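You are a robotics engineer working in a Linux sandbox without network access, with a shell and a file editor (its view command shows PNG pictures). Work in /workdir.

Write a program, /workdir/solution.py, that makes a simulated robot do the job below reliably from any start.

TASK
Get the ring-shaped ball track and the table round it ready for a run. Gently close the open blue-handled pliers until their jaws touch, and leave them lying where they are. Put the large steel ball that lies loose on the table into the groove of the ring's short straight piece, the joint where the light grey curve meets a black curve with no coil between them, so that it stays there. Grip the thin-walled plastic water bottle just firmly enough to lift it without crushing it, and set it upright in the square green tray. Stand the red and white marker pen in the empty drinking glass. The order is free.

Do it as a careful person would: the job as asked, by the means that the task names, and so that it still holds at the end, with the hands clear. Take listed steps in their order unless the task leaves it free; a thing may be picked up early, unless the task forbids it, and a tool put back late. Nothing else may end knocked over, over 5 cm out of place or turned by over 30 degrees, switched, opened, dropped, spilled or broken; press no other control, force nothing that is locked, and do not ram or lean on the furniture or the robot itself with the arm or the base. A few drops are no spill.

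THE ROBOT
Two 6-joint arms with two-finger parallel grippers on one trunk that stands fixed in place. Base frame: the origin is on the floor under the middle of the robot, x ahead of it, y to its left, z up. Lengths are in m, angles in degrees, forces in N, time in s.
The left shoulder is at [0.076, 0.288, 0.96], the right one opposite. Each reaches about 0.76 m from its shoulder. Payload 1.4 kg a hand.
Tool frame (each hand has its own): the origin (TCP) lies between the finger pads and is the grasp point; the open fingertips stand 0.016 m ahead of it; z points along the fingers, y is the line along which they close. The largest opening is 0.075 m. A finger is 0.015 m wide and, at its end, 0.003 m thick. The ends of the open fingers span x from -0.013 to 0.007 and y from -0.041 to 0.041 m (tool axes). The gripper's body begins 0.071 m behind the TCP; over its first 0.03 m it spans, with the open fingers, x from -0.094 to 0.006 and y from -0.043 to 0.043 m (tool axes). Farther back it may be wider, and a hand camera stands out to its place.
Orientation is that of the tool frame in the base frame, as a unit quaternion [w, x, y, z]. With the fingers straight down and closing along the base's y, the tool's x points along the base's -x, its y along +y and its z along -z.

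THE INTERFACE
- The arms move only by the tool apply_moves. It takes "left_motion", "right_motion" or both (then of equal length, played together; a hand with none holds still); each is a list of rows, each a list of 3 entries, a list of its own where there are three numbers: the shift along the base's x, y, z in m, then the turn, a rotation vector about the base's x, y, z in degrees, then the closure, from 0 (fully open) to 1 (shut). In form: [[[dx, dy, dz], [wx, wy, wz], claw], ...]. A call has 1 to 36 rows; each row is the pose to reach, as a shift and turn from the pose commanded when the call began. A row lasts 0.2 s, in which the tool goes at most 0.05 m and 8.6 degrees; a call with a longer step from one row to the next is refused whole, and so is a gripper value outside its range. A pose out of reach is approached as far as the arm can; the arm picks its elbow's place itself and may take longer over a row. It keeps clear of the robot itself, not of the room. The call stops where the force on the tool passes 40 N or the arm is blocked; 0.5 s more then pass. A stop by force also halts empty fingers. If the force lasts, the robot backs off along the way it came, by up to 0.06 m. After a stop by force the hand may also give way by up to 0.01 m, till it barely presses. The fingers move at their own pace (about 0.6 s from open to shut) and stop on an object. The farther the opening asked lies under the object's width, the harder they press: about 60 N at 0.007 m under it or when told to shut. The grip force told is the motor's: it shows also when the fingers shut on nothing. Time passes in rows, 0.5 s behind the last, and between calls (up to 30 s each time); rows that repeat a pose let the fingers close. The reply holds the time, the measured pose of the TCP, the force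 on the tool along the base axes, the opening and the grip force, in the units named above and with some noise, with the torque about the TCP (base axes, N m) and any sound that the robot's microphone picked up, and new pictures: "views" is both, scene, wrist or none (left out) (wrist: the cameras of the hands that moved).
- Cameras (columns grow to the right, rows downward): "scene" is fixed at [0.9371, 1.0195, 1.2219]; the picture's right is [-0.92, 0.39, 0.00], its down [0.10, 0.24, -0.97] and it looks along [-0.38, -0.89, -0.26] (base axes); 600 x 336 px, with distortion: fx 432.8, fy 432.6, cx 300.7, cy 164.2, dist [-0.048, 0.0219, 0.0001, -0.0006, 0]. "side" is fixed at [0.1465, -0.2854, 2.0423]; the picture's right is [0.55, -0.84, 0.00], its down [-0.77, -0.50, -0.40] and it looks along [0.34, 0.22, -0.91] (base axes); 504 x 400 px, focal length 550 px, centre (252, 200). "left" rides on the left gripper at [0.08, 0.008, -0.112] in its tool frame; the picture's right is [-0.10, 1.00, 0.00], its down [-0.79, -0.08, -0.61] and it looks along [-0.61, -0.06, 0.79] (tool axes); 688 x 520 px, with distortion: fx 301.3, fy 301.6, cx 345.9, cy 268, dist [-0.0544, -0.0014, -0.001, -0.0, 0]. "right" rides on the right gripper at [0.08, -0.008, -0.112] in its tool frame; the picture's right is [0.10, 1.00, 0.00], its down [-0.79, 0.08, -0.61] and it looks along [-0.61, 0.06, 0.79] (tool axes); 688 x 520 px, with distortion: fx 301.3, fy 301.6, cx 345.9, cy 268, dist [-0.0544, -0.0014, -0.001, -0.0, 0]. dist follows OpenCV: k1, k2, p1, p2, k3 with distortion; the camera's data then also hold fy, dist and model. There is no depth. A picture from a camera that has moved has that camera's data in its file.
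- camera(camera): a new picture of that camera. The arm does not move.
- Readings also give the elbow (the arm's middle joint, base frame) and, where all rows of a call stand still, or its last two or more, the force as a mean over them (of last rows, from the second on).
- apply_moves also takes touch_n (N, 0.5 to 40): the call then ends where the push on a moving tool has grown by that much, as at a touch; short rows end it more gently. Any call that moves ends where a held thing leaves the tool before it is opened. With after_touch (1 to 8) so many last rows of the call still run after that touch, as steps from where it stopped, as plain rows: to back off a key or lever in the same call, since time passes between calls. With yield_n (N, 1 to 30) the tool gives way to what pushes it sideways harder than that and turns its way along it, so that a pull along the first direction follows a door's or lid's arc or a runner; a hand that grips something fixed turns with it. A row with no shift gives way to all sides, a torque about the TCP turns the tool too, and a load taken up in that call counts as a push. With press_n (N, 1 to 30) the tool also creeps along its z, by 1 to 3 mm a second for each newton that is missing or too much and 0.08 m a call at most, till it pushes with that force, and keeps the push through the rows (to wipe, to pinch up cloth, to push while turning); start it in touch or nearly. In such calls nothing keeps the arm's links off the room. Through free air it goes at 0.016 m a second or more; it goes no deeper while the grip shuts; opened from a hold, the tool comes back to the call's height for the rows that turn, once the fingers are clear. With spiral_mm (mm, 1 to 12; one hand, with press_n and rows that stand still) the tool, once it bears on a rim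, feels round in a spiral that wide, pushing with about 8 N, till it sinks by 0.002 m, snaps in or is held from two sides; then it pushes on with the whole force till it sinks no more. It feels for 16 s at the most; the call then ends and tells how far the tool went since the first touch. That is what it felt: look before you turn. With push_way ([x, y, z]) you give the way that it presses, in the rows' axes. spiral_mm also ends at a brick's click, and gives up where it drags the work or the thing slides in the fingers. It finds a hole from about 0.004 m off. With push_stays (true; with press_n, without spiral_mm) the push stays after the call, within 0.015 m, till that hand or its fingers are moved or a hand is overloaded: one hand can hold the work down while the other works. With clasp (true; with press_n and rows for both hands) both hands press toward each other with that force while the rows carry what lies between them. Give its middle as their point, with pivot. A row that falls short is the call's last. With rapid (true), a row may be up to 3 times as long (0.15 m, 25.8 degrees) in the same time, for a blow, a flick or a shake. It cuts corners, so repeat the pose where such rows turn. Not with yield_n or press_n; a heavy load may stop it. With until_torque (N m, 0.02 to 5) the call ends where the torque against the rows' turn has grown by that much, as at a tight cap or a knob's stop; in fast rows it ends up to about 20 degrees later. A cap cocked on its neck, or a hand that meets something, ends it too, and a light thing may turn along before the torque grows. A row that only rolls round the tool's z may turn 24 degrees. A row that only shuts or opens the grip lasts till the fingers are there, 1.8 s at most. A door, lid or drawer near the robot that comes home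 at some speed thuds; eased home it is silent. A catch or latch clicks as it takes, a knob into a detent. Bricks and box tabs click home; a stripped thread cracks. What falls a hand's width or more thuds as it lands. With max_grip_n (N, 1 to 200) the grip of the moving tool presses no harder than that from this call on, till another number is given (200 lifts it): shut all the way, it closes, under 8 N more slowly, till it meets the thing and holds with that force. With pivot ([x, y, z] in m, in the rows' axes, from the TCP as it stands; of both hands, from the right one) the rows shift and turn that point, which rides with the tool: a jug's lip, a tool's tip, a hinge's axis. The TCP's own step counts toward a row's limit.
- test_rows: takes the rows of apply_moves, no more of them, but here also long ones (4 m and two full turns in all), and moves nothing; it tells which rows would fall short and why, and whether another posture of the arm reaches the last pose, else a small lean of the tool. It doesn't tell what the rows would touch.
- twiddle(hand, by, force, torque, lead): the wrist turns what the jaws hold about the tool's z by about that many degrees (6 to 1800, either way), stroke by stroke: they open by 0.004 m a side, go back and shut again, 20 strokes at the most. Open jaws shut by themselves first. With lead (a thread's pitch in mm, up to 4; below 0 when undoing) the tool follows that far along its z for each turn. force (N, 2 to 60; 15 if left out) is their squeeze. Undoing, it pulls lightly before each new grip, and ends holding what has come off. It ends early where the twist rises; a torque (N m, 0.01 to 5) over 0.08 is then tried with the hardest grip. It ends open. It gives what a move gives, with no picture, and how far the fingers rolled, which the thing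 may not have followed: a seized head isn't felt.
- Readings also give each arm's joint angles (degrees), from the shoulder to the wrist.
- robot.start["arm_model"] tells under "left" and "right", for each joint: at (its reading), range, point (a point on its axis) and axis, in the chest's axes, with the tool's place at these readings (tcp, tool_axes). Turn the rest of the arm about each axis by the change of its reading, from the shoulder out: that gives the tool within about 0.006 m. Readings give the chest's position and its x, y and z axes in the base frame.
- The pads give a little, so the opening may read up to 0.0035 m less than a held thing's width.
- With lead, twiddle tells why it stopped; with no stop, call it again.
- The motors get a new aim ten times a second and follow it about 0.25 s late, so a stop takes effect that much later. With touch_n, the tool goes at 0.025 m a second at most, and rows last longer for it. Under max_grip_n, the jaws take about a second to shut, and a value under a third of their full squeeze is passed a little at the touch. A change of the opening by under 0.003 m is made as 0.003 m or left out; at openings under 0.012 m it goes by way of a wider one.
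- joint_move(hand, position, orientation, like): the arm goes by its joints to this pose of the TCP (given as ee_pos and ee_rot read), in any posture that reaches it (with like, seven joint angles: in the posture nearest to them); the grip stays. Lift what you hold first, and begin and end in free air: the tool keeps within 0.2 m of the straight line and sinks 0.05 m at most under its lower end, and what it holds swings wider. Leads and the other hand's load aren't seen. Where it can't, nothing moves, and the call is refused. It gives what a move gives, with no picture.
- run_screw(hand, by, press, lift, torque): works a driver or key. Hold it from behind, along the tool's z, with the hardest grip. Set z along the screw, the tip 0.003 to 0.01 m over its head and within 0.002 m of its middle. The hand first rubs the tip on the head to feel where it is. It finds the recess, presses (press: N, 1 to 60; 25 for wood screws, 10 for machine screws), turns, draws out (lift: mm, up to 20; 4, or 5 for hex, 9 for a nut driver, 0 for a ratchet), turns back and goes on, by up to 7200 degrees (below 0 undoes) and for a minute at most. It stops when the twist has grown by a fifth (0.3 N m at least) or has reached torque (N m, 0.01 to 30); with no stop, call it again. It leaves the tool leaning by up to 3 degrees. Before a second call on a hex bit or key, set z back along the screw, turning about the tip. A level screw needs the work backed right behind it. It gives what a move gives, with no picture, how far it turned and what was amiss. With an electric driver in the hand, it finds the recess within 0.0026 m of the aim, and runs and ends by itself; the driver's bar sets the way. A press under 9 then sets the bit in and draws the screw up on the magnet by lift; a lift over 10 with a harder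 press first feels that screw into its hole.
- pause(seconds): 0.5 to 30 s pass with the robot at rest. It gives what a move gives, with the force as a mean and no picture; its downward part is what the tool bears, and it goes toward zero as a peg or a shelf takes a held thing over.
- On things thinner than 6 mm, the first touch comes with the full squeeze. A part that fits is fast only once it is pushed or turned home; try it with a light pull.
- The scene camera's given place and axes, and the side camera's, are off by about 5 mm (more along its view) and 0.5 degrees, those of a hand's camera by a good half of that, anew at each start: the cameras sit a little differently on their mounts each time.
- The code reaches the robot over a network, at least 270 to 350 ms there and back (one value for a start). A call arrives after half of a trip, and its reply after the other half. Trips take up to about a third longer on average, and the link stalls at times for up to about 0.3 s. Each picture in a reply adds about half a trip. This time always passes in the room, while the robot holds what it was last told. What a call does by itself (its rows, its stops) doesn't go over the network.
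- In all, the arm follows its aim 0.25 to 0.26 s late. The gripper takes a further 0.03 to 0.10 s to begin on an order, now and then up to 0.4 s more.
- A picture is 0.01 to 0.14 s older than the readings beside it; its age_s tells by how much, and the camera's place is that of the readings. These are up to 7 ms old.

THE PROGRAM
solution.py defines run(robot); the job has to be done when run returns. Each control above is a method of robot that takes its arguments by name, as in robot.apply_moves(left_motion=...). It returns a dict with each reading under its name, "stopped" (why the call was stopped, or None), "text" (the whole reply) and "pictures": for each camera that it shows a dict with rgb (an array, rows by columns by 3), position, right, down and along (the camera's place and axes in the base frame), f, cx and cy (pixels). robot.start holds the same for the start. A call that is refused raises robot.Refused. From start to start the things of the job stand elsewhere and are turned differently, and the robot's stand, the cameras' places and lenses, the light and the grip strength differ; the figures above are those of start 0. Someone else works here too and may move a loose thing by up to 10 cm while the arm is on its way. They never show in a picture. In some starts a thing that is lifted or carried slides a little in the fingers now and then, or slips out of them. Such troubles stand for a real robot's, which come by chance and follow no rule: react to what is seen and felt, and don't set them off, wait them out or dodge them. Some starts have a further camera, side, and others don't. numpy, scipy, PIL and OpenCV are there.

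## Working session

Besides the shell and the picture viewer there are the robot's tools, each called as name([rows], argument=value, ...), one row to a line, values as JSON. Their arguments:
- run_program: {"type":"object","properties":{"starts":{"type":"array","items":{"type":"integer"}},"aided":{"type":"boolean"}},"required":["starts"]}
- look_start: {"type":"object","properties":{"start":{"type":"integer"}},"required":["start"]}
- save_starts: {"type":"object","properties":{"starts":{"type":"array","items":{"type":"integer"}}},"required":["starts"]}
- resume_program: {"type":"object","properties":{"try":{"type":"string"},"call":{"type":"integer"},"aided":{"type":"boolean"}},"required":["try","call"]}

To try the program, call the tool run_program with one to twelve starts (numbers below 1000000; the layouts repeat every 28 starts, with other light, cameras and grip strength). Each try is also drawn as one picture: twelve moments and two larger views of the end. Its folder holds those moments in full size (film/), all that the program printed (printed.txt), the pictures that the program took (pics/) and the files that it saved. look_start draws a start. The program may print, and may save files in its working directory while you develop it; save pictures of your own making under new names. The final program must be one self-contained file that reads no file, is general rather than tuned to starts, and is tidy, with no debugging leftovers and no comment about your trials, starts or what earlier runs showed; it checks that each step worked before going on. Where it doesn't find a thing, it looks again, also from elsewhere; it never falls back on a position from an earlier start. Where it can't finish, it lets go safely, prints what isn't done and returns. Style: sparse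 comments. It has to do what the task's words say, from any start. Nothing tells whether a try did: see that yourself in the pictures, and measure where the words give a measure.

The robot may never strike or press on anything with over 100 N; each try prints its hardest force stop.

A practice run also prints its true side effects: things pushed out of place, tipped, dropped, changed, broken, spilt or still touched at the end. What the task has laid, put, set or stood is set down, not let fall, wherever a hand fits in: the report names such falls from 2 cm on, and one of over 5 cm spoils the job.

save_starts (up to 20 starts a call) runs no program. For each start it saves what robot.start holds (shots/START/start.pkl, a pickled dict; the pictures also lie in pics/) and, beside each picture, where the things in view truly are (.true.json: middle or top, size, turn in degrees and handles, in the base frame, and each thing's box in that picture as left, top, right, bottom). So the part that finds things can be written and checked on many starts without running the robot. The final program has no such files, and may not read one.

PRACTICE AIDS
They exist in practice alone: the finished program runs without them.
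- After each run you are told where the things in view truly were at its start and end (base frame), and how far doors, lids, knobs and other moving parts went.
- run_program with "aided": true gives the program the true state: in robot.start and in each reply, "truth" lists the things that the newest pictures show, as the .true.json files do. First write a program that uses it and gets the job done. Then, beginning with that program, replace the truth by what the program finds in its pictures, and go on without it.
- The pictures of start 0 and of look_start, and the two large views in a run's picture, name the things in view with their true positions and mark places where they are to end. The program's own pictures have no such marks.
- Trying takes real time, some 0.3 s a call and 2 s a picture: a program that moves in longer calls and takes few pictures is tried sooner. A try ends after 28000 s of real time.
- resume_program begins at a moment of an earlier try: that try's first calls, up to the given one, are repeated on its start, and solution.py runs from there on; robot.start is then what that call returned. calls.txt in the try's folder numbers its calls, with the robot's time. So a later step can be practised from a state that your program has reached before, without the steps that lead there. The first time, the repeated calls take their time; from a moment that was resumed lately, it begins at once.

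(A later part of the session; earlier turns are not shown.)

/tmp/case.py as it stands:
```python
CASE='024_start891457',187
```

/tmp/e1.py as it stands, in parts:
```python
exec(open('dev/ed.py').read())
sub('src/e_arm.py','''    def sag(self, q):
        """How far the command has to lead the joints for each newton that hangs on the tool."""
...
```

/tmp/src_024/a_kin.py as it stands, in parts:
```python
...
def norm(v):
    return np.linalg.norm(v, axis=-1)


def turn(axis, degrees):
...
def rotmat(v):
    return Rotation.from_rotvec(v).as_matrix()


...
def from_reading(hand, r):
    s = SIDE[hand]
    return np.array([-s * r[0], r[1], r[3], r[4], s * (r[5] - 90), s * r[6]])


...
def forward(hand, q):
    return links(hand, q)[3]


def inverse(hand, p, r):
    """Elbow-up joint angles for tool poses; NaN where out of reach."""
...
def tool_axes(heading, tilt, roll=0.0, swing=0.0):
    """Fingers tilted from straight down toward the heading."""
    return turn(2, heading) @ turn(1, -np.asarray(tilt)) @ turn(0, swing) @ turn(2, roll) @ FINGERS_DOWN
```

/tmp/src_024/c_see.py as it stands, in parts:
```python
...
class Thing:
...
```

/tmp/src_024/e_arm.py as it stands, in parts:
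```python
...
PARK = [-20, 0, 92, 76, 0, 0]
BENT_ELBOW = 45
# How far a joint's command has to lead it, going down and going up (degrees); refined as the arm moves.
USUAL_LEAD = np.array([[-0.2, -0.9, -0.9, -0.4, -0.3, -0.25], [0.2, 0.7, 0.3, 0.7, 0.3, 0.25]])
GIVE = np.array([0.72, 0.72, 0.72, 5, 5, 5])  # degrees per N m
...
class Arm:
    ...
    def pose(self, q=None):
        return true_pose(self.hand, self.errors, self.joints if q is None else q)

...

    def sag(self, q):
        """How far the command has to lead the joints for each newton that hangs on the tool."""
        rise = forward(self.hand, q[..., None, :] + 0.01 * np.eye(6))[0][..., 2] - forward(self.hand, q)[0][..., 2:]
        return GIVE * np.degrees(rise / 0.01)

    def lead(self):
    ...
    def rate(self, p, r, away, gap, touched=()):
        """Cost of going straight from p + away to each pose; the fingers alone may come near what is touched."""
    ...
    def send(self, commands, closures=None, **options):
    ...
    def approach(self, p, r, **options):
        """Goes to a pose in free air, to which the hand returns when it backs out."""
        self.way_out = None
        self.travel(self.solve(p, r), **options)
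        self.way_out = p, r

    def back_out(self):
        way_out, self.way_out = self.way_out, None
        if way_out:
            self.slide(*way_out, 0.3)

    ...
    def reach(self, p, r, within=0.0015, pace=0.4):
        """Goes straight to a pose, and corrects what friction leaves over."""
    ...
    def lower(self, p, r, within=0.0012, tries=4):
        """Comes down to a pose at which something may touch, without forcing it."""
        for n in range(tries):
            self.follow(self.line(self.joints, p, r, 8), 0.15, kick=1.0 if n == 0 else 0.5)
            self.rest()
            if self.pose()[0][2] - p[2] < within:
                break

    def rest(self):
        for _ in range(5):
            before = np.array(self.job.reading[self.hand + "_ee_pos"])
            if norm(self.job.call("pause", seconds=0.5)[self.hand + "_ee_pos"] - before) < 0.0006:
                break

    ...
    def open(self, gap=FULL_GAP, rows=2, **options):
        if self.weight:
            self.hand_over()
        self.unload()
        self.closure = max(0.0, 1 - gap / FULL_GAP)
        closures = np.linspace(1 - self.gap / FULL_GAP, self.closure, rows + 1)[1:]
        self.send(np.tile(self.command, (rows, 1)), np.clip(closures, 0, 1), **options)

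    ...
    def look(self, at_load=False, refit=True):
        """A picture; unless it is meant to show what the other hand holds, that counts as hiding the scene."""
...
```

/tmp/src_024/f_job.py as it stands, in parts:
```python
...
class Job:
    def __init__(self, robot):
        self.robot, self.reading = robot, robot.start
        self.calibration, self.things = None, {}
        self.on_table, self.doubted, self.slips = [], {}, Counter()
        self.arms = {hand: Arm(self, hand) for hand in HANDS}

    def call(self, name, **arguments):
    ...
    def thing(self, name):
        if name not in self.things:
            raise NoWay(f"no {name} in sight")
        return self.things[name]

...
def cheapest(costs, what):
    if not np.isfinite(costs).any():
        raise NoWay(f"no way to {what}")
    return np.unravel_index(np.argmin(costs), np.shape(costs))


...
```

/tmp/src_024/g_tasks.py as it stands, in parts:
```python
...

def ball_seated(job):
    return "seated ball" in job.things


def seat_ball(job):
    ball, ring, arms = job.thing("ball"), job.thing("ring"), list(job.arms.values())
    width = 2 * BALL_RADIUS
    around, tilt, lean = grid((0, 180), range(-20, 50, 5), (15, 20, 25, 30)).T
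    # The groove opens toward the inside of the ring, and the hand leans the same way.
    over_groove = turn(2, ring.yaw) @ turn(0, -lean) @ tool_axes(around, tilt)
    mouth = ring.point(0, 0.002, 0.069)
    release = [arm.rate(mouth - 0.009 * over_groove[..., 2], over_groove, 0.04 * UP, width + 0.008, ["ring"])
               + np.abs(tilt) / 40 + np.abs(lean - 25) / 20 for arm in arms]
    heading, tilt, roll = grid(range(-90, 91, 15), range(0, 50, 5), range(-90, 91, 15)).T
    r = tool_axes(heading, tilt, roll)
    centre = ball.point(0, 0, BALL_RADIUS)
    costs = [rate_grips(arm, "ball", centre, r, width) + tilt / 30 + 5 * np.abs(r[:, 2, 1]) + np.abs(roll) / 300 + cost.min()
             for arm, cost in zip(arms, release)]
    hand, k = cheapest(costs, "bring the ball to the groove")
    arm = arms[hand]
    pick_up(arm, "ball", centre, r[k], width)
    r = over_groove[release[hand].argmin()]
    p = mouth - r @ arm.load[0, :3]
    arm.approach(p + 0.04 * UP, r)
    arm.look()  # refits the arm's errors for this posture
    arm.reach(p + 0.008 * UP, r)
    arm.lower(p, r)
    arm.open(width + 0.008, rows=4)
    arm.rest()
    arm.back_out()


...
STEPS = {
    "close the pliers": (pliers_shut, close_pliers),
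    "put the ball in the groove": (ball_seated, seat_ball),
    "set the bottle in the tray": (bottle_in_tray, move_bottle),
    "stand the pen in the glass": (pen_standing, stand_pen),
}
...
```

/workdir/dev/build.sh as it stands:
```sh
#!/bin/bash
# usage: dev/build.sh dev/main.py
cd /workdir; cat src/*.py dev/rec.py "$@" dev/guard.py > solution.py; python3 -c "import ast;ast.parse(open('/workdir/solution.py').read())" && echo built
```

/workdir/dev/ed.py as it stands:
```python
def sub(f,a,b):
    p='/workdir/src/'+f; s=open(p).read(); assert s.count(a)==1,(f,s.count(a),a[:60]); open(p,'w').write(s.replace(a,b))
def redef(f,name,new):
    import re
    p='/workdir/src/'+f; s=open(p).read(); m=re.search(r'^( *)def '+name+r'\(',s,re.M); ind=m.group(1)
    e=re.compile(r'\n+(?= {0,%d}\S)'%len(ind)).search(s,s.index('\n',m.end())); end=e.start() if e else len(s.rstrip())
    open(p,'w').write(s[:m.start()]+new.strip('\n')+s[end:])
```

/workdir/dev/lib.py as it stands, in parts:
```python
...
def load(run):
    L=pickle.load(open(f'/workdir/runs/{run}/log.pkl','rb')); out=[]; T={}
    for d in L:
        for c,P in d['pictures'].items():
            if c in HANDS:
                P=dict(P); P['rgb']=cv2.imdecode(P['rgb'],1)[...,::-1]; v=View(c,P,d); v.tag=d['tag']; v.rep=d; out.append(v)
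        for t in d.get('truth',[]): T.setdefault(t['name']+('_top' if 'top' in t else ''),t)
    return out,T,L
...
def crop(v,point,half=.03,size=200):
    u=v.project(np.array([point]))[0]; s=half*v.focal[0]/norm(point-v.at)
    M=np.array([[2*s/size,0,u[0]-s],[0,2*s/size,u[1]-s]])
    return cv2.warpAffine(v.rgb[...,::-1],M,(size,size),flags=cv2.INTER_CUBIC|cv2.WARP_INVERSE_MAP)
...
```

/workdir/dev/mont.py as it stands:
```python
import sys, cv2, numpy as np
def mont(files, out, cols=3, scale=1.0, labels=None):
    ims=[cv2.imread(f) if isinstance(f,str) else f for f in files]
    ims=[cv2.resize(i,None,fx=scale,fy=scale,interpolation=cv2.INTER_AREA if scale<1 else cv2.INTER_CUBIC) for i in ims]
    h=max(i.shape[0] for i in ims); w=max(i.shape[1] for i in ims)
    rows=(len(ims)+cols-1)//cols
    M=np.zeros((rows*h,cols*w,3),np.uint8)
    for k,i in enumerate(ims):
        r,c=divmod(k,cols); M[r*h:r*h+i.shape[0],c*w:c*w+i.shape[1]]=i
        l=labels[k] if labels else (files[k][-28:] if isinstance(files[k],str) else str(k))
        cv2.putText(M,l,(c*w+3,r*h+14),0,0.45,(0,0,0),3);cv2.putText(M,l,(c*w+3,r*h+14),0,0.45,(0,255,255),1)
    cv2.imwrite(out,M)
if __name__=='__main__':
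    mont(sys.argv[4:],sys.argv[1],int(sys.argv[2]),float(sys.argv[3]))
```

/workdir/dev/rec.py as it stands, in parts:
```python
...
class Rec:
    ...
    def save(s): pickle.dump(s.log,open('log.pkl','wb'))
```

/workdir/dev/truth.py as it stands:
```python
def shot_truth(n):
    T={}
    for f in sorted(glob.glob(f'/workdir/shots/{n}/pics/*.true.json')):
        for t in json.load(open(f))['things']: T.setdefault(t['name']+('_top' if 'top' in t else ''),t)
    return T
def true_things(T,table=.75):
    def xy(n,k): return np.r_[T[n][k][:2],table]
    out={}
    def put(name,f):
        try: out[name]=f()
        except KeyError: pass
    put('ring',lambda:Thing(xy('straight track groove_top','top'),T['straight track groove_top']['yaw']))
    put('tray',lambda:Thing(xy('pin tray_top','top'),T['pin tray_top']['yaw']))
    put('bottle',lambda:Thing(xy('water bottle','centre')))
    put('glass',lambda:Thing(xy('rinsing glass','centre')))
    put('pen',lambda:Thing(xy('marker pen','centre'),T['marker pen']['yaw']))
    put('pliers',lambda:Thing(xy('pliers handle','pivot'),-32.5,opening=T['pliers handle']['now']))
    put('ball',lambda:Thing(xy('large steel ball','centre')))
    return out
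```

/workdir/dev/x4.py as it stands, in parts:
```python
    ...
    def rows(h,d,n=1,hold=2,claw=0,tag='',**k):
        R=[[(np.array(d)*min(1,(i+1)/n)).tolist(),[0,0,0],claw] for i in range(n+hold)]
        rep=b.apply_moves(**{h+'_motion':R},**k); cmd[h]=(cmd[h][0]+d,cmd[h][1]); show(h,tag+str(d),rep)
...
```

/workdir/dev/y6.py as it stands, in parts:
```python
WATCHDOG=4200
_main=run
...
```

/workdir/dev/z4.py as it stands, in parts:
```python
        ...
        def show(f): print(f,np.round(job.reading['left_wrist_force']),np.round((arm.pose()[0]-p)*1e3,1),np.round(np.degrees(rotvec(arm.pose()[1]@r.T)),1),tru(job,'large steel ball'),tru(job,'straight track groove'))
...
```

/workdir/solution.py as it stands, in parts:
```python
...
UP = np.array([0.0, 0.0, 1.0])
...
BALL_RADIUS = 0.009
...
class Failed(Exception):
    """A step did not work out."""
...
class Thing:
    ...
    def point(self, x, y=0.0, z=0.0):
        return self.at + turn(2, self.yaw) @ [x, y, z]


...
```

resume_program(try="024_start891457", call=186, aided=true)

```text
start 891457: the program ran to its end; ended at 1010 s after 220 calls; force stops 0; side effects: none; picture: runs/028_start891457/film.png
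truly, at the start (base frame, m): pliers handle middle [0.409, -0.009, 0.755], turned to 25.0 degrees (shut 0.0, open 30.0); large steel ball middle [0.542, 0.092, 0.759], turned -178.0 degrees; straight track groove top [0.655, 0.192, 0.791], turned -10.0 degrees; water bottle middle [0.772, 0.001, 0.856], turned 172.0 degrees; pin tray top [0.601, -0.163, 0.752], turned -135.0 degrees; marker pen middle [0.516, -0.064, 0.759], turned -135.0 degrees; rinsing glass middle [0.631, 0.052, 0.796], turned 21.0 degrees; long-nose pliers middle [0.446, 0.021, 0.755], turned -45.0 degrees; speckled track curve middle [0.554, 0.266, 0.787], turned -135.0 degrees; steel ball middle [0.514, 0.376, 0.798], turned -135.0 degrees; coil lead middle [0.483, 0.424, 0.796]; taped coil middle [0.517, 0.4, 0.789], turned -98.0 degrees; sensor wire middle [0.581, 0.366, 0.791]; sensor wire middle [0.581, 0.379, 0.792]; pin tray middle [0.601, -0.163, 0.76], turned -135.0 degrees; straight track piece middle [0.654, 0.187, 0.781], turned -10.0 degrees
truly, at the end (base frame, m): pliers handle middle [0.409, 0.003, 0.755], turned to -0.0 degrees (shut 0.0, open 30.0); large steel ball middle [0.654, 0.192, 0.809], turned -156.0 degrees; straight track groove top [0.655, 0.191, 0.791], turned -10.0 degrees; water bottle middle [0.605, -0.162, 0.858], turned -174.0 degrees; pin tray top [0.601, -0.163, 0.752], turned -135.0 degrees; marker pen middle [0.641, 0.044, 0.822], turned -25.0 degrees; rinsing glass middle [0.631, 0.052, 0.796], turned 21.0 degrees; coil lead middle [0.483, 0.424, 0.796]; steel ball middle [0.514, 0.376, 0.798], turned -135.0 degrees; taped coil middle [0.517, 0.4, 0.789], turned -98.0 degrees; speckled track curve middle [0.554, 0.266, 0.787], turned -135.0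 degrees; lid middle [0.605, -0.162, 0.962], turned -174.0 degrees; sensor wire middle [0.46, 0.597, 0.754]; sensor wire middle [0.468, 0.597, 0.755]; coil lead middle [0.489, 0.61, 0.754]; coil lead middle [0.478, 0.617, 0.752]
truly, parts that move: pliers handle turns from 0 (shut) to 30 (open) degrees: 25 at the start, -0 to 25 on the way, -0 at the end; tare button slides from 0 (shut) to 2 (open) mm: -0 at the start, -0 to -0 on the way, -0 at the end; scale power button slides from 0 (shut) to 2 (open) mm: -0 at the start, -0 to -0 on the way, -0 at the end
no alarm name 'WATCHDOG' is not defined
no faulthandler name 'WATCHDOG' is not defined
all done
```

```bash
cd /workdir && sed -i "s#sub('src/#sub('#" /tmp/e1.py && python3 /tmp/e1.py && dev/build.sh dev/z5.py /tmp/case.py && grep -c press_ball solution.py
```

```text
built
2
```

resume_program(try="024_start891457", call=186, aided=true)

```text
start 891457: the program ran to its end; ended at 505 s after 19 calls; force stops 0; side effects: none; picture: runs/029_start891457/film.png
truly, at the start (base frame, m): pliers handle middle [0.409, -0.009, 0.755], turned to 25.0 degrees (shut 0.0, open 30.0); large steel ball middle [0.542, 0.092, 0.759], turned -178.0 degrees; straight track groove top [0.655, 0.192, 0.791], turned -10.0 degrees; water bottle middle [0.772, 0.001, 0.856], turned 172.0 degrees; pin tray top [0.601, -0.163, 0.752], turned -135.0 degrees; marker pen middle [0.516, -0.064, 0.759], turned -135.0 degrees; rinsing glass middle [0.631, 0.052, 0.796], turned 21.0 degrees; long-nose pliers middle [0.446, 0.021, 0.755], turned -45.0 degrees; speckled track curve middle [0.554, 0.266, 0.787], turned -135.0 degrees; steel ball middle [0.514, 0.376, 0.798], turned -135.0 degrees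; coil lead middle [0.483, 0.424, 0.796]; taped coil middle [0.517, 0.4, 0.789], turned -98.0 degrees; sensor wire middle [0.581, 0.366, 0.791]; sensor wire middle [0.581, 0.379, 0.792]; pin tray middle [0.601, -0.163, 0.76], turned -135.0 degrees; straight track piece middle [0.654, 0.187, 0.781], turned -10.0 degrees
truly, at the end (base frame, m): pliers handle middle [0.409, 0.003, 0.755], turned to -0.0 degrees (shut 0.0, open 30.0); large steel ball middle [0.656, 0.193, 0.803], turned -149.0 degrees; straight track groove top [0.655, 0.193, 0.791], turned -9.0 degrees; water bottle middle [0.772, 0.001, 0.856], turned 172.0 degrees; pin tray top [0.601, -0.163, 0.752], turned -135.0 degrees; marker pen middle [0.516, -0.064, 0.759], turned -135.0 degrees; rinsing glass middle [0.631, 0.052, 0.796], turned 21.0 degrees; coil lead middle [0.483, 0.424, 0.796]; steel ball middle [0.514, 0.376, 0.798], turned -135.0 degrees; taped coil middle [0.517, 0.4, 0.789], turned -98.0 degrees; sensor wire middle [0.581, 0.379, 0.792]; sensor wire middle [0.581, 0.366, 0.791]; speckled track curve middle [0.552, 0.267, 0.787], turned -135.0 degrees; sensor wire middle [0.46, 0.597, 0.754]; sensor wire middle [0.468, 0.597, 0.755]; coil lead middle [0.489, 0.61, 0.754]
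truly, parts that move: pliers handle turns from 0 (shut) to 30 (open) degrees: 25 at the start, -0 to 25 on the way, -0 at the end
tilt 24 ball 0.74 [ 3.4 -1.9  0. ] 0.0118
near [-8.  1. -1.] [-3.1  1.4  7.6] 0.0118 [([0.654, 0.192, 0.809], -156.0)] [([0.655, 0.191, 0.791], -10.0)]
touch [-5.  1.  2.] [ 0.6 -0.7  0.5] 0.0118 [([0.657, 0.192, 0.809], -151.0)] [([0.658, 0.19, 0.791], -9.0)]
lean [4. 0. 6.] [ 1.2 -1.2 -3.5] 0.0124 [([0.659, 0.191, 0.808], -149.0)] [([0.659, 0.19, 0.791], -9.0)]
10 [-8.  0.  5.] [ 2.7 -1.7 -5.6] 0.0121 [([0.66, 0.19, 0.806], -148.0)] [([0.66, 0.19, 0.791], -9.0)]
18 [3. 0. 6.] [ 4.8 -1.6 -7.5] 0.0124 [([0.662, 0.189, 0.804], -150.0)] [([0.661, 0.189, 0.791], -9.0)]
Traceback (most recent call last):
  File "solution.py", line 1880, in run
    try: press_ball(job)
         ~~~~~~~~~~^^^^^
  File "solution.py", line 1509, in press_ball
    arm.push(way, force)
    ~~~~~~~~^^^^^^^^^^^^
  File "solution.py", line 1126, in push
    self.send(self.command + force * swell[:, None] * self.sag(self.joints, way))
    ~~~~~~~~~^^^^^^^^^^^^^^^^^^^^^^^^^^^^^^^^^^^^^^^^^^^^^^^^^^^^^^^^^^^^^^^^^^^^
  File "solution.py", line 1027, in send
    raise Failed(f"the {self.hand} arm {stopped}")
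<run_path>.Failed: the left arm stopped in row 13 (left hand): the arm was blocked; the commanded pose is now the measured one
[(17, 'stopped in row 13 (left hand): the arm was blocked; the commanded pose')]
```

```bash
cd /workdir && cat > /tmp/bl.py <<'E'
import sys; sys.path.insert(0,'dev')
from lib import *
for run in sys.argv[1:]:
    L=pickle.load(open(f'runs/{run}/log.pkl','rb')); c=None
    for k,d in enumerate(L):
        A=d['args']; q=from_reading('left',d['left_joint angles'])
        if d['call']=='joint_move' and A['hand']=='left': c=from_reading('left',A['like'])
        if 'left_motion' in A:
            p,r=forward('left',c); rows=A['left_motion']; P=p+np.array([x[0] for x in rows]); lag=norm(P-forward('left',q)[0])
            c=inverse('left',P[-1],rotmat(np.radians(rows[-1][1]))@r)
            if d['stopped']: c=q
            if lag[-1]>.03 or d['stopped'] or len(rows)==30: print(k,len(rows),'dt',round(d['time']-L[k-1]['time'],1),'maxlag',round(lag.max()*1e3),np.round(lag[8:16]*1e3) if d['stopped'] else '',np.round(d['left_wrist_force']),d['stopped'])
E
OMP_NUM_THREADS=1 python3 /tmp/bl.py 029_start891457 027_start458397 026_start891457
```

```text
11 6 dt 2.0 maxlag 37  [ 4. -0.  6.] None
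13 30 dt 6.8 maxlag 100  [-12.   1.   4.] None
15 30 dt 6.9 maxlag 151  [ 7. -1.  5.] None
17 30 dt 3.3 maxlag 190 [180. 189. 190. 190. 190. 190. 190. 190.] [-13.   2.   3.] stopped in row 13 (left hand): the arm was blocked; the commanded pose is now the measured one
24 6 dt 2.1 maxlag 30  [-6.  0.  5.] None
26 6 dt 2.0 maxlag 49  [-6. -0.  9.] None
28 6 dt 2.1 maxlag 67  [-1.  1. 11.] None
30 6 dt 2.1 maxlag 86  [-7. -0. 15.] None
32 6 dt 2.1 maxlag 106  [-2.  2. 19.] None
34 6 dt 2.0 maxlag 119  [-1.  1. 21.] None
36 6 dt 1.5 maxlag 148 [] [6. 0. 2.] stopped in row 2 (left hand): the held thing left the tool; the commanded pose is now the measured one
38 6 dt 2.4 maxlag 169 [] [ 1. -0.  3.] stopped in row 6 (left hand): the arm was blocked (hand on something outside); the commanded pose is now the measured one
24 6 dt 2.0 maxlag 54  [ 2. -1.  8.] None
26 6 dt 2.1 maxlag 81  [ 2.  0. 11.] None
28 6 dt 2.2 maxlag 107  [ 1.  0. 14.] None
30 6 dt 2.5 maxlag 143 [] [ 2. -1.  2.] stopped in row 6 (left hand): the arm was blocked (hand on something outside); the commanded pose is now the measured one
```

```bash
cd /workdir && cat > /tmp/e2.py <<'E'
exec(open('dev/ed.py').read())
redef('e_arm.py','push','''    def push(self, way, force):
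        """Pushes with this force for a moment, goes on touching lightly, and tells where the tool has got to."""
        peak, touch = self.joints + np.outer([force, 5], self.sag(self.joints, way))
        with suppress(Failed):  # the robot may give up a command that lies this far beyond the hand
            self.send(np.r_[np.linspace(self.command, peak, 14)[1:], 5 * [peak], np.linspace(peak, touch, 12)])
        self.send(np.linspace(self.command, touch, 7)[1:])
        self.rest()
        return self.pose()[0]
''')
s=open('src/g_tasks.py').read()
a=s.index("    arm.lower(p + 0.003 * r[:, 2], r, tries=1)"); b=s.index("    arm.send(np.linspace(arm.command, arm.joints, 7)[1:])")
s=s[:a]+'''    arm.lower(p, r, tries=1)
    show('touch', arm, p)
    for force in (5, 24, 24, 30):
        arm.push(way, force)
        show(force, arm, p)
'''+s[b:]
s=s.replace("turn(1, -0.4 * tilt[k])","turn(1, -0.2 * tilt[k])").replace("turn(0, -5) @ tool_axes(0, tilt, 90)","tool_axes(0, tilt, 90)")
open('src/g_tasks.py','w').write(s)
E
python3 /tmp/e2.py && echo "CASE='024_start481463',215" > /tmp/case.py && dev/build.sh dev/z5.py /tmp/case.py && sed -n 213,216p runs/024_start481463/calls.txt
```

```text
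built
213 490.2 s camera
214 495.4 s apply_moves
215 505.3 s apply_moves
216 510.0 s apply_moves
```

resume_program(try="024_start481463", call=214, aided=true)

```text
start 481463: the program ran to its end; ended at 649 s after 59 calls; force stops 0; side effects: none; picture: runs/030_start481463/film.png
truly, at the start (base frame, m): pliers handle middle [0.445, -0.044, 0.755], turned to 25.0 degrees (shut 0.0, open 30.0); large steel ball middle [0.569, 0.059, 0.759], turned 5.0 degrees; straight track groove top [0.69, 0.156, 0.791], turned -10.0 degrees; water bottle middle [0.798, -0.12, 0.856], turned 150.0 degrees; pin tray top [0.636, -0.198, 0.752], turned -135.0 degrees; marker pen middle [0.578, -0.11, 0.759], turned -156.0 degrees; rinsing glass middle [0.703, -0.001, 0.796], turned -139.0 degrees; coil lead middle [0.519, 0.388, 0.796]; steel ball middle [0.549, 0.341, 0.798], turned -135.0 degrees; taped coil middle [0.552, 0.365, 0.789], turned -98.0 degrees; long-nose pliers middle [0.481, -0.014, 0.755], turned -45.0 degrees; speckled track curve middle [0.589, 0.231, 0.787], turned -135.0 degrees; sensor wire middle [0.616, 0.331, 0.791]; sensor wire middle [0.617, 0.344, 0.792]; sensor wire middle [0.496, 0.562, 0.754]; sensor wire middle [0.504, 0.562, 0.755]
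truly, at the end (base frame, m): pliers handle middle [0.444, -0.032, 0.755], turned to -0.0 degrees (shut 0.0, open 30.0); large steel ball middle [0.697, 0.153, 0.805], turned 32.0 degrees; straight track groove top [0.698, 0.152, 0.791], turned -7.0 degrees; water bottle middle [0.798, -0.12, 0.856], turned 150.0 degrees; pin tray top [0.636, -0.198, 0.752], turned -135.0 degrees; marker pen middle [0.578, -0.11, 0.759], turned -156.0 degrees; rinsing glass middle [0.703, -0.001, 0.796], turned -139.0 degrees; taped coil middle [0.552, 0.365, 0.789], turned -99.0 degrees; sensor wire middle [0.496, 0.562, 0.754]; sensor wire middle [0.504, 0.562, 0.755]; coil lead middle [0.513, 0.582, 0.752]; coil lead middle [0.524, 0.575, 0.754]; speckled track curve middle [0.574, 0.233, 0.787], turned -136.0 degrees; charcoal track curve middle [0.631, 0.483, 0.783], turned -135.0 degrees; jumper wire middle [0.692, 0.35, 0.796]; usb plug middle [0.669, 0.425, 0.759], turned 5.0 degrees
truly, parts that move: pliers handle turns from 0 (shut) to 30 (open) degrees: 25 at the start, -0 to 25 on the way, -0 at the end
tilt 32 ball 0.71 [-2.2 -1.9  0. ] 0.0116
near [-6.  1.  1.] [-4.5  1.5  5.1] 0.0116 [([0.687, 0.159, 0.809], 28.0)] [([0.69, 0.157, 0.791], -10.0)]
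touch [-7.  1.  0.] [ 0.8 -0.4  0.6] 0.0116 [([0.689, 0.158, 0.809], 20.0)] [([0.691, 0.156, 0.791], -9.0)]
5 [ 2. -0.  4.] [ 1.2  0.9 -2.5] 0.0119 [([0.69, 0.157, 0.809], 24.0)] [([0.691, 0.156, 0.791], -9.0)]
24 [-2.  0.  4.] [ 1.7  0.8 -5.6] 0.0119 [([0.691, 0.157, 0.806], 33.0)] [([0.692, 0.156, 0.791], -9.0)]
24 [-1.  0.  4.] [ 2.5 -0.2 -6.2] 0.0119 [([0.691, 0.156, 0.805], 34.0)] [([0.692, 0.156, 0.791], -9.0)]
30 [-4. -0.  8.] [ 3.1 -0.3 -9.1] 0.0105 [([0.698, 0.152, 0.805], 32.0)] [([0.699, 0.151, 0.791], -7.0)]
{'ring': 0.78, 'tray': 0.55, 'bottle': 0.57, 'glass': 0.75, 'pen': 0.66, 'pliers': 0.62, 'seated ball': np.float32(0.89)}
[(20, 'stopped in row 14 (left hand): the arm was blocked (hand on something ')]
```

```bash
cd /workdir; python3 - <<'E'
from PIL import Image
import glob
fs=sorted(glob.glob('/workdir/runs/030_start481463/pics/*left*.png'))
print([f[-12:] for f in fs])
ims=[Image.open(f).convert('RGB').crop((250,170,450,300)).resize((700,455),Image.LANCZOS) for f in fs[:2]]
W=Image.new('RGB',(700*len(ims),455))
for k,i in enumerate(ims): W.paste(i,(700*k,0))
W.save('/tmp/v.png')
E
```

```text
['264_left.png', '286_left.png', '297_left.png', '300_left.png', '305_left.png']
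```

View /tmp/v.png

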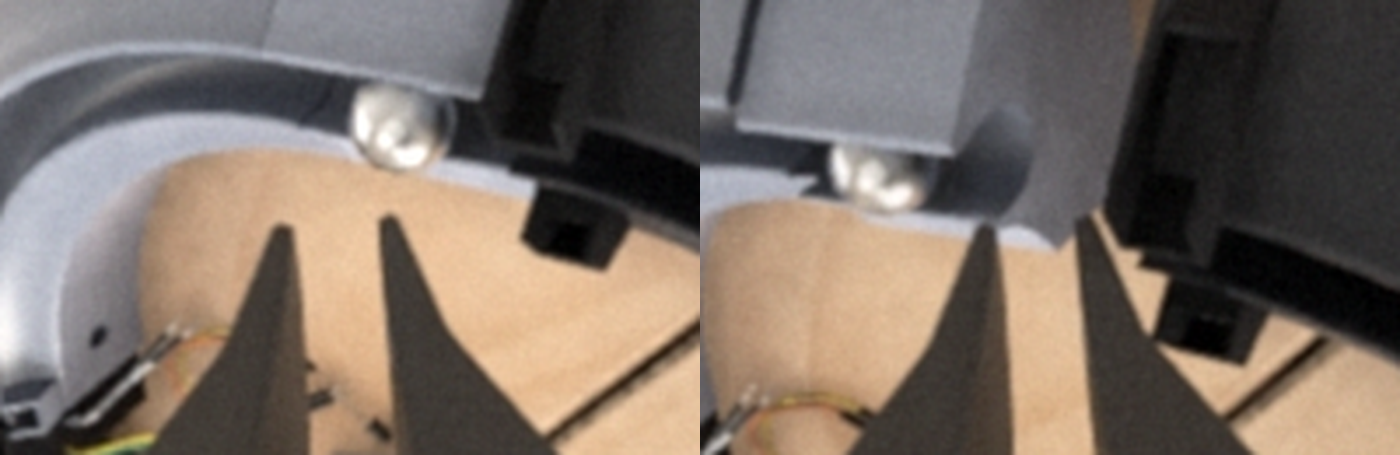

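```bash
cd /workdir && cat > /tmp/e3.py <<'E'
exec(open('dev/ed.py').read())
redef('e_arm.py','sag','''    def sag(self, q):
        """How far the command has to lead the joints for each newton that hangs on the tool."""
        rise = forward(self.hand, q[..., None, :] + 0.01 * np.eye(6))[0][..., 2] - forward(self.hand, q)[0][..., 2:]
        return GIVE * np.degrees(rise / 0.01)
''')
redef('e_arm.py','push','''    def push(self, force):
        """Presses down for a moment, and tells how high the tool then lies under a light touch."""
        peak, touch = self.joints - np.outer([force, TOUCH], self.sag(self.joints))
        self.send(np.r_[np.linspace(self.command, peak, 14)[1:], 4 * [peak], np.linspace(peak, touch, 12)])
        self.rest()
        height = self.pose()[0][2]
        self.send(np.linspace(self.command, self.joints, 7)[1:])
        return height
''')
sub('e_arm.py','BENT_ELBOW = 45\n','BENT_ELBOW = 45\nTOUCH = 5\n')
redef('g_tasks.py','press_ball','''def press_ball(job):
    """The ball is a tight fit. It spins on the groove's lips, so the fingertips straddle it along the groove."""
    ring, arms, tilt = job.thing("ring"), list(job.arms.values()), np.arange(0, 40, 2)
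    spread = np.radians(np.maximum(tilt + 15, 33))
    r = tool_axes(ring.yaw, tilt, 90)
    p = ring.point(0, 0.0024, 0.0593) - (0.016 + BALL_RADIUS * np.cos(spread))[:, None] * r[..., 2]
    costs = [arm.rate(p, r, -0.03 * r[..., 2], 0.014, ["ring", "seated ball"]) + tilt / 5 for arm in arms]
    hand, k = cheapest(costs, "press the ball")
    arm, p, r = arms[hand], p[k], r[k]
    arm.open(2 * BALL_RADIUS * np.sin(spread[k]))
    arm.approach(p - 0.03 * r[:, 2], r)
    ball = search({0: mouth_pattern()}, [arm.look()], job.thing("seated ball").at * [1, 1, 0] + ring.at * UP, 0.012, 0.0005, [ring.yaw])
    if ball.score < 0.4:
        raise Failed("the ball does not show in the groove")
    p = p + ball.at - ring.at
    arm.reach(p - 0.007 * r[:, 2], r)
    arm.lower(p, r, tries=1)
    try:
        job.ball_pressed = arm.push(TOUCH) - arm.push(PRESS_FORCE) > 0.002
    finally:
        arm.back_out()
''')
sub('g_tasks.py','''def ball_seated(job):
    return "seated ball" in job.things
''','''PRESS_FORCE = 24


def ball_seated(job):
    return "seated ball" in job.things


def ball_pressed(job):
    return ball_seated(job) and job.ball_pressed
''')
sub('g_tasks.py','mouth = ring.point(0, 0.002, 0.069)','mouth = ring.point(0.003, 0.002, 0.071)')
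sub('f_job.py','''        self.on_table, self.doubted, self.slips = [], {}, Counter()
''','''        self.on_table, self.doubted, self.slips = [], {}, Counter()
        self.ball_pressed = False
''')
sub('g_tasks.py','''    "set the bottle in the tray"''','''    "press the ball home": (ball_pressed, press_ball),
    "set the bottle in the tray"''')
E
python3 /tmp/e3.py
cat > dev/z6.py <<'E'

for k in list(STEPS):
    if 'ball' not in k: del STEPS[k]
MOST_TRIES=2
def _rel(job):
    T={t['name']:t for t in job.reading.get('truth') or []}
    if 'large steel ball' not in T or 'straight track groove' not in T: return None
    b,g=T['large steel ball'],T['straight track groove']; c=T.get('speckled track curve',{}).get('centre',[0,0])
    return 'ball',np.round((np.array(b['centre'])-g['top'])@turn(2,g['yaw'])*1e3).astype(int).tolist(),'g',g['top'][:2],g['yaw'],'c',c[:2]
_push=Arm.push
def push(s,f):
    if f==TOUCH: p,r=s.pose(); print('  tilt',round(np.degrees(np.arccos(-r[2,2]))),'gap',s.gap,*(_rel(s.job) or []))
    p0=s.pose()[0]; h=_push(s,f); print('  push',f,round((h-p0[2])*1e3,1),np.round((s.pose()[0]-p0)[:2]*1e3,1),*(_rel(s.job) or [])); return h
Arm.push=push
_search=search
def search(patterns,views,centre,reach,step,*a,**k):
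    t=_search(patterns,views,centre,reach,step,*a,**k)
    if step==.0005: print('  mouth',round(t.score,2),np.round((t.at-centre)[:2]*1e3,1))
    return t
E
dev/build.sh dev/y6.py dev/z6.py && sed -i 's/^WATCHDOG=4200/WATCHDOG=2400/' solution.py && sed -n 1,60p dev/mock.py | cut -c1-170
```

```text
built
# kinematic mock: perfect arms, perception replaced by truth. usage: mock.py tasks starts...
exec(open('/workdir/dev/lib.py').read()); exec(open('/workdir/dev/truth.py').read())
import types
class Mock:
    class Refused(Exception): pass
    def __init__(s,n):
        s.start=pickle.load(open(f'/workdir/shots/{n}/start.pkl','rb')); s.st={k:v for k,v in s.start.items() if k!='pictures'}
        s.st.update(stopped=None); s.q={h:from_reading(h,s.st[h+'_joint angles']) for h in HANDS}; s.n=0; s.rows=0; s.width=0; s.trace=[]
    def rep(s):
        s.n+=1
        for h in HANDS: s.st[h+'_joint angles']=to_reading(h,s.q[h]); s.st[h+'_ee_pos']=forward(h,s.q[h])[0].tolist()
        return dict(s.st,pictures={})
    def joint_move(s,hand,position,orientation,like): s.q[hand]=from_reading(hand,like); return s.rep()
    def pause(s,seconds): return s.rep()
    def camera(s,camera): return dict(pictures={camera:s.start['pictures'][camera]})
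    def apply_moves(s,**k):
        for h in HANDS:
            rows=k.get(h+'_motion')
            if not rows: continue
            assert 1<=len(rows)<=36,len(rows)
            p0,r0=forward(h,s.q[h]); pl,rl=p0,r0
            for d,w,c in rows:
                p,r=p0+d,rotmat(np.radians(w))@r0
                assert norm(p-pl)<=.05 and np.degrees(norm(rotvec(r@rl.T)))<=8.6 and 0<=c<=1,(p-pl,np.degrees(norm(rotvec(r@rl.T))),c)
                pl,rl=p,r; q=inverse(h,p,r); s.rows+=1
                if slack(q)<-2: print('   ROW SHORT',q)
                if np.isfinite(q).all(): s.q[h]=q
                s.trace.append((h,s.q[h]))
            s.st[h+'_finger_gap']=max(FULL_GAP*(1-c),s.width if c>.87 else 0); s.st[h+'_grip_force']=6*(c>.87)
        return s.rep()

bottle_shift=lambda j,v: np.zeros(3)
bottle_slid=pen_slid=lambda *a: False
tray_in_place=lambda *a: True
find_standing_pen=lambda views,glass: Thing(glass.at,0)
Arm.look=lambda self,at_load=False,refit=True: None
Job.see_close=lambda s,n,v: s.thing(n)
def mock_round(job):
    for a in job.arms.values(): a.park()
    T=job.things
    if 'standing pen' in T: T.pop('pen',None)
    if 'ball' in T and norm(T['ball'].at-T['ring'].at)<.02: T['seated ball']=Thing(T.pop('ball').at+.05*UP)
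Job.look_round=mock_round
Job.confirm=lambda s,name,view,p,r:(p,r)
def wrap(step,done,do,w):
    def f(job):
        m=job.robot; t=time.time(); m.width=w; c=m.n; rows=m.rows; m.note=''
        try:
            do(job)
            if do==close_pliers: job.things['pliers'].opening=0
        finally: OUT.append('%s %s%.0fs'%(do.__name__[:11],m.note,time.time()-t))
    STEPS[step]=(done,f)
for (step,(done,do)),w in zip(list(STEPS.items()),(.009,.018,.064,.018)): wrap(step,done,do,w)
_gb=grip_bottle
def grip_bottle(arm,p,r,radius,*a):
    M.width=2*radius; q=arm.solve(p,r); b=arm.job.thing('bottle').at
    M.note+='(%s d%.0f h%.0f t%.0f e%.0f)'%(arm.hand[0],1e3*(b-p)[:2]@unit(r[:2,2]),1e3*(p-b)[2],np.degrees(np.arccos(-r[2,2])),q[2]); _gb(arm,p,r,radius,*a)
_ch=cheapest
def cheapest(costs,what):
    k=_ch(costs,what); M.note+='%s%.1f '%('lr'[k[0]] if len(k)>1 else '',np.min(costs)); return k
```

```bash
cd /workdir && python3 - <<'E'
s=open('dev/mock.py').read()
s=s.replace("(.009,.018,.064,.018)","(.009,.018,0,.064,.018)").replace("            if do==close_pliers:","            if do==press_ball: job.ball_pressed=True\n            if do==close_pliers:")
s=s.replace("Job.look_round=mock_round","Job.look_round=mock_round\nsearch=lambda pat,views,centre,*a: Thing(centre,0,1)")
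open('dev/mock.py','w').write(s)
E
OMP_NUM_THREADS=1 timeout 500 python3 dev/mock.py 2 1 5 22 0 3 2>&1 | cut -c1-260
```

```text
2 close_plier r0.0 0s | seat_ball l0.9 1s | press_ball l2.4 0s | move_bottle 0.6 (r d0 h112 t80 e94)0.0 2s | stand_pen r1.3 0.1 4s | all done calls 146
1 close_plier r0.0 0s | seat_ball l1.6 1s | press_ball l4.0 0s | move_bottle 0.6 (r d0 h112 t80 e71)0.0 2s | stand_pen r1.0 0.5 4s | all done calls 136
5 close_plier l0.4 0s | seat_ball l1.1 1s | press_ball l3.7 0s | move_bottle 1.2 (r d5 h113 t80 e55)0.0 1s | stand_pen r2.6 0.5 3s | all done calls 134
22 close_plier r0.2 0s | seat_ball l2.5 1s | press_ball l5.8 0s | move_bottle 2.3 (r d5 h113 t75 e45)0.0 1s | stand_pen r2.4 0.7 4s | all done calls 134
0 close_plier l0.8 0s | seat_ball l2.2 1s | press_ball l5.3 0s | move_bottle 0.6 (r d0 h112 t80 e75)0.0 2s | stand_pen l5.5 2.8 2s | stand_pen l2.2 1.2 1s | all done calls 163
3 close_plier r1.0 0s | seat_ball l3.0 1s | press_ball l7.1 0s | move_bottle r1.3 (r d2 h206 t95 e49)0.8 2s | move_bottle 0.6 (r d0 h112 t80 e111)0.0 3s | stand_pen r3.3 1.8 3s | stand_pen l1.1 0.3 3s | all done calls 175
```

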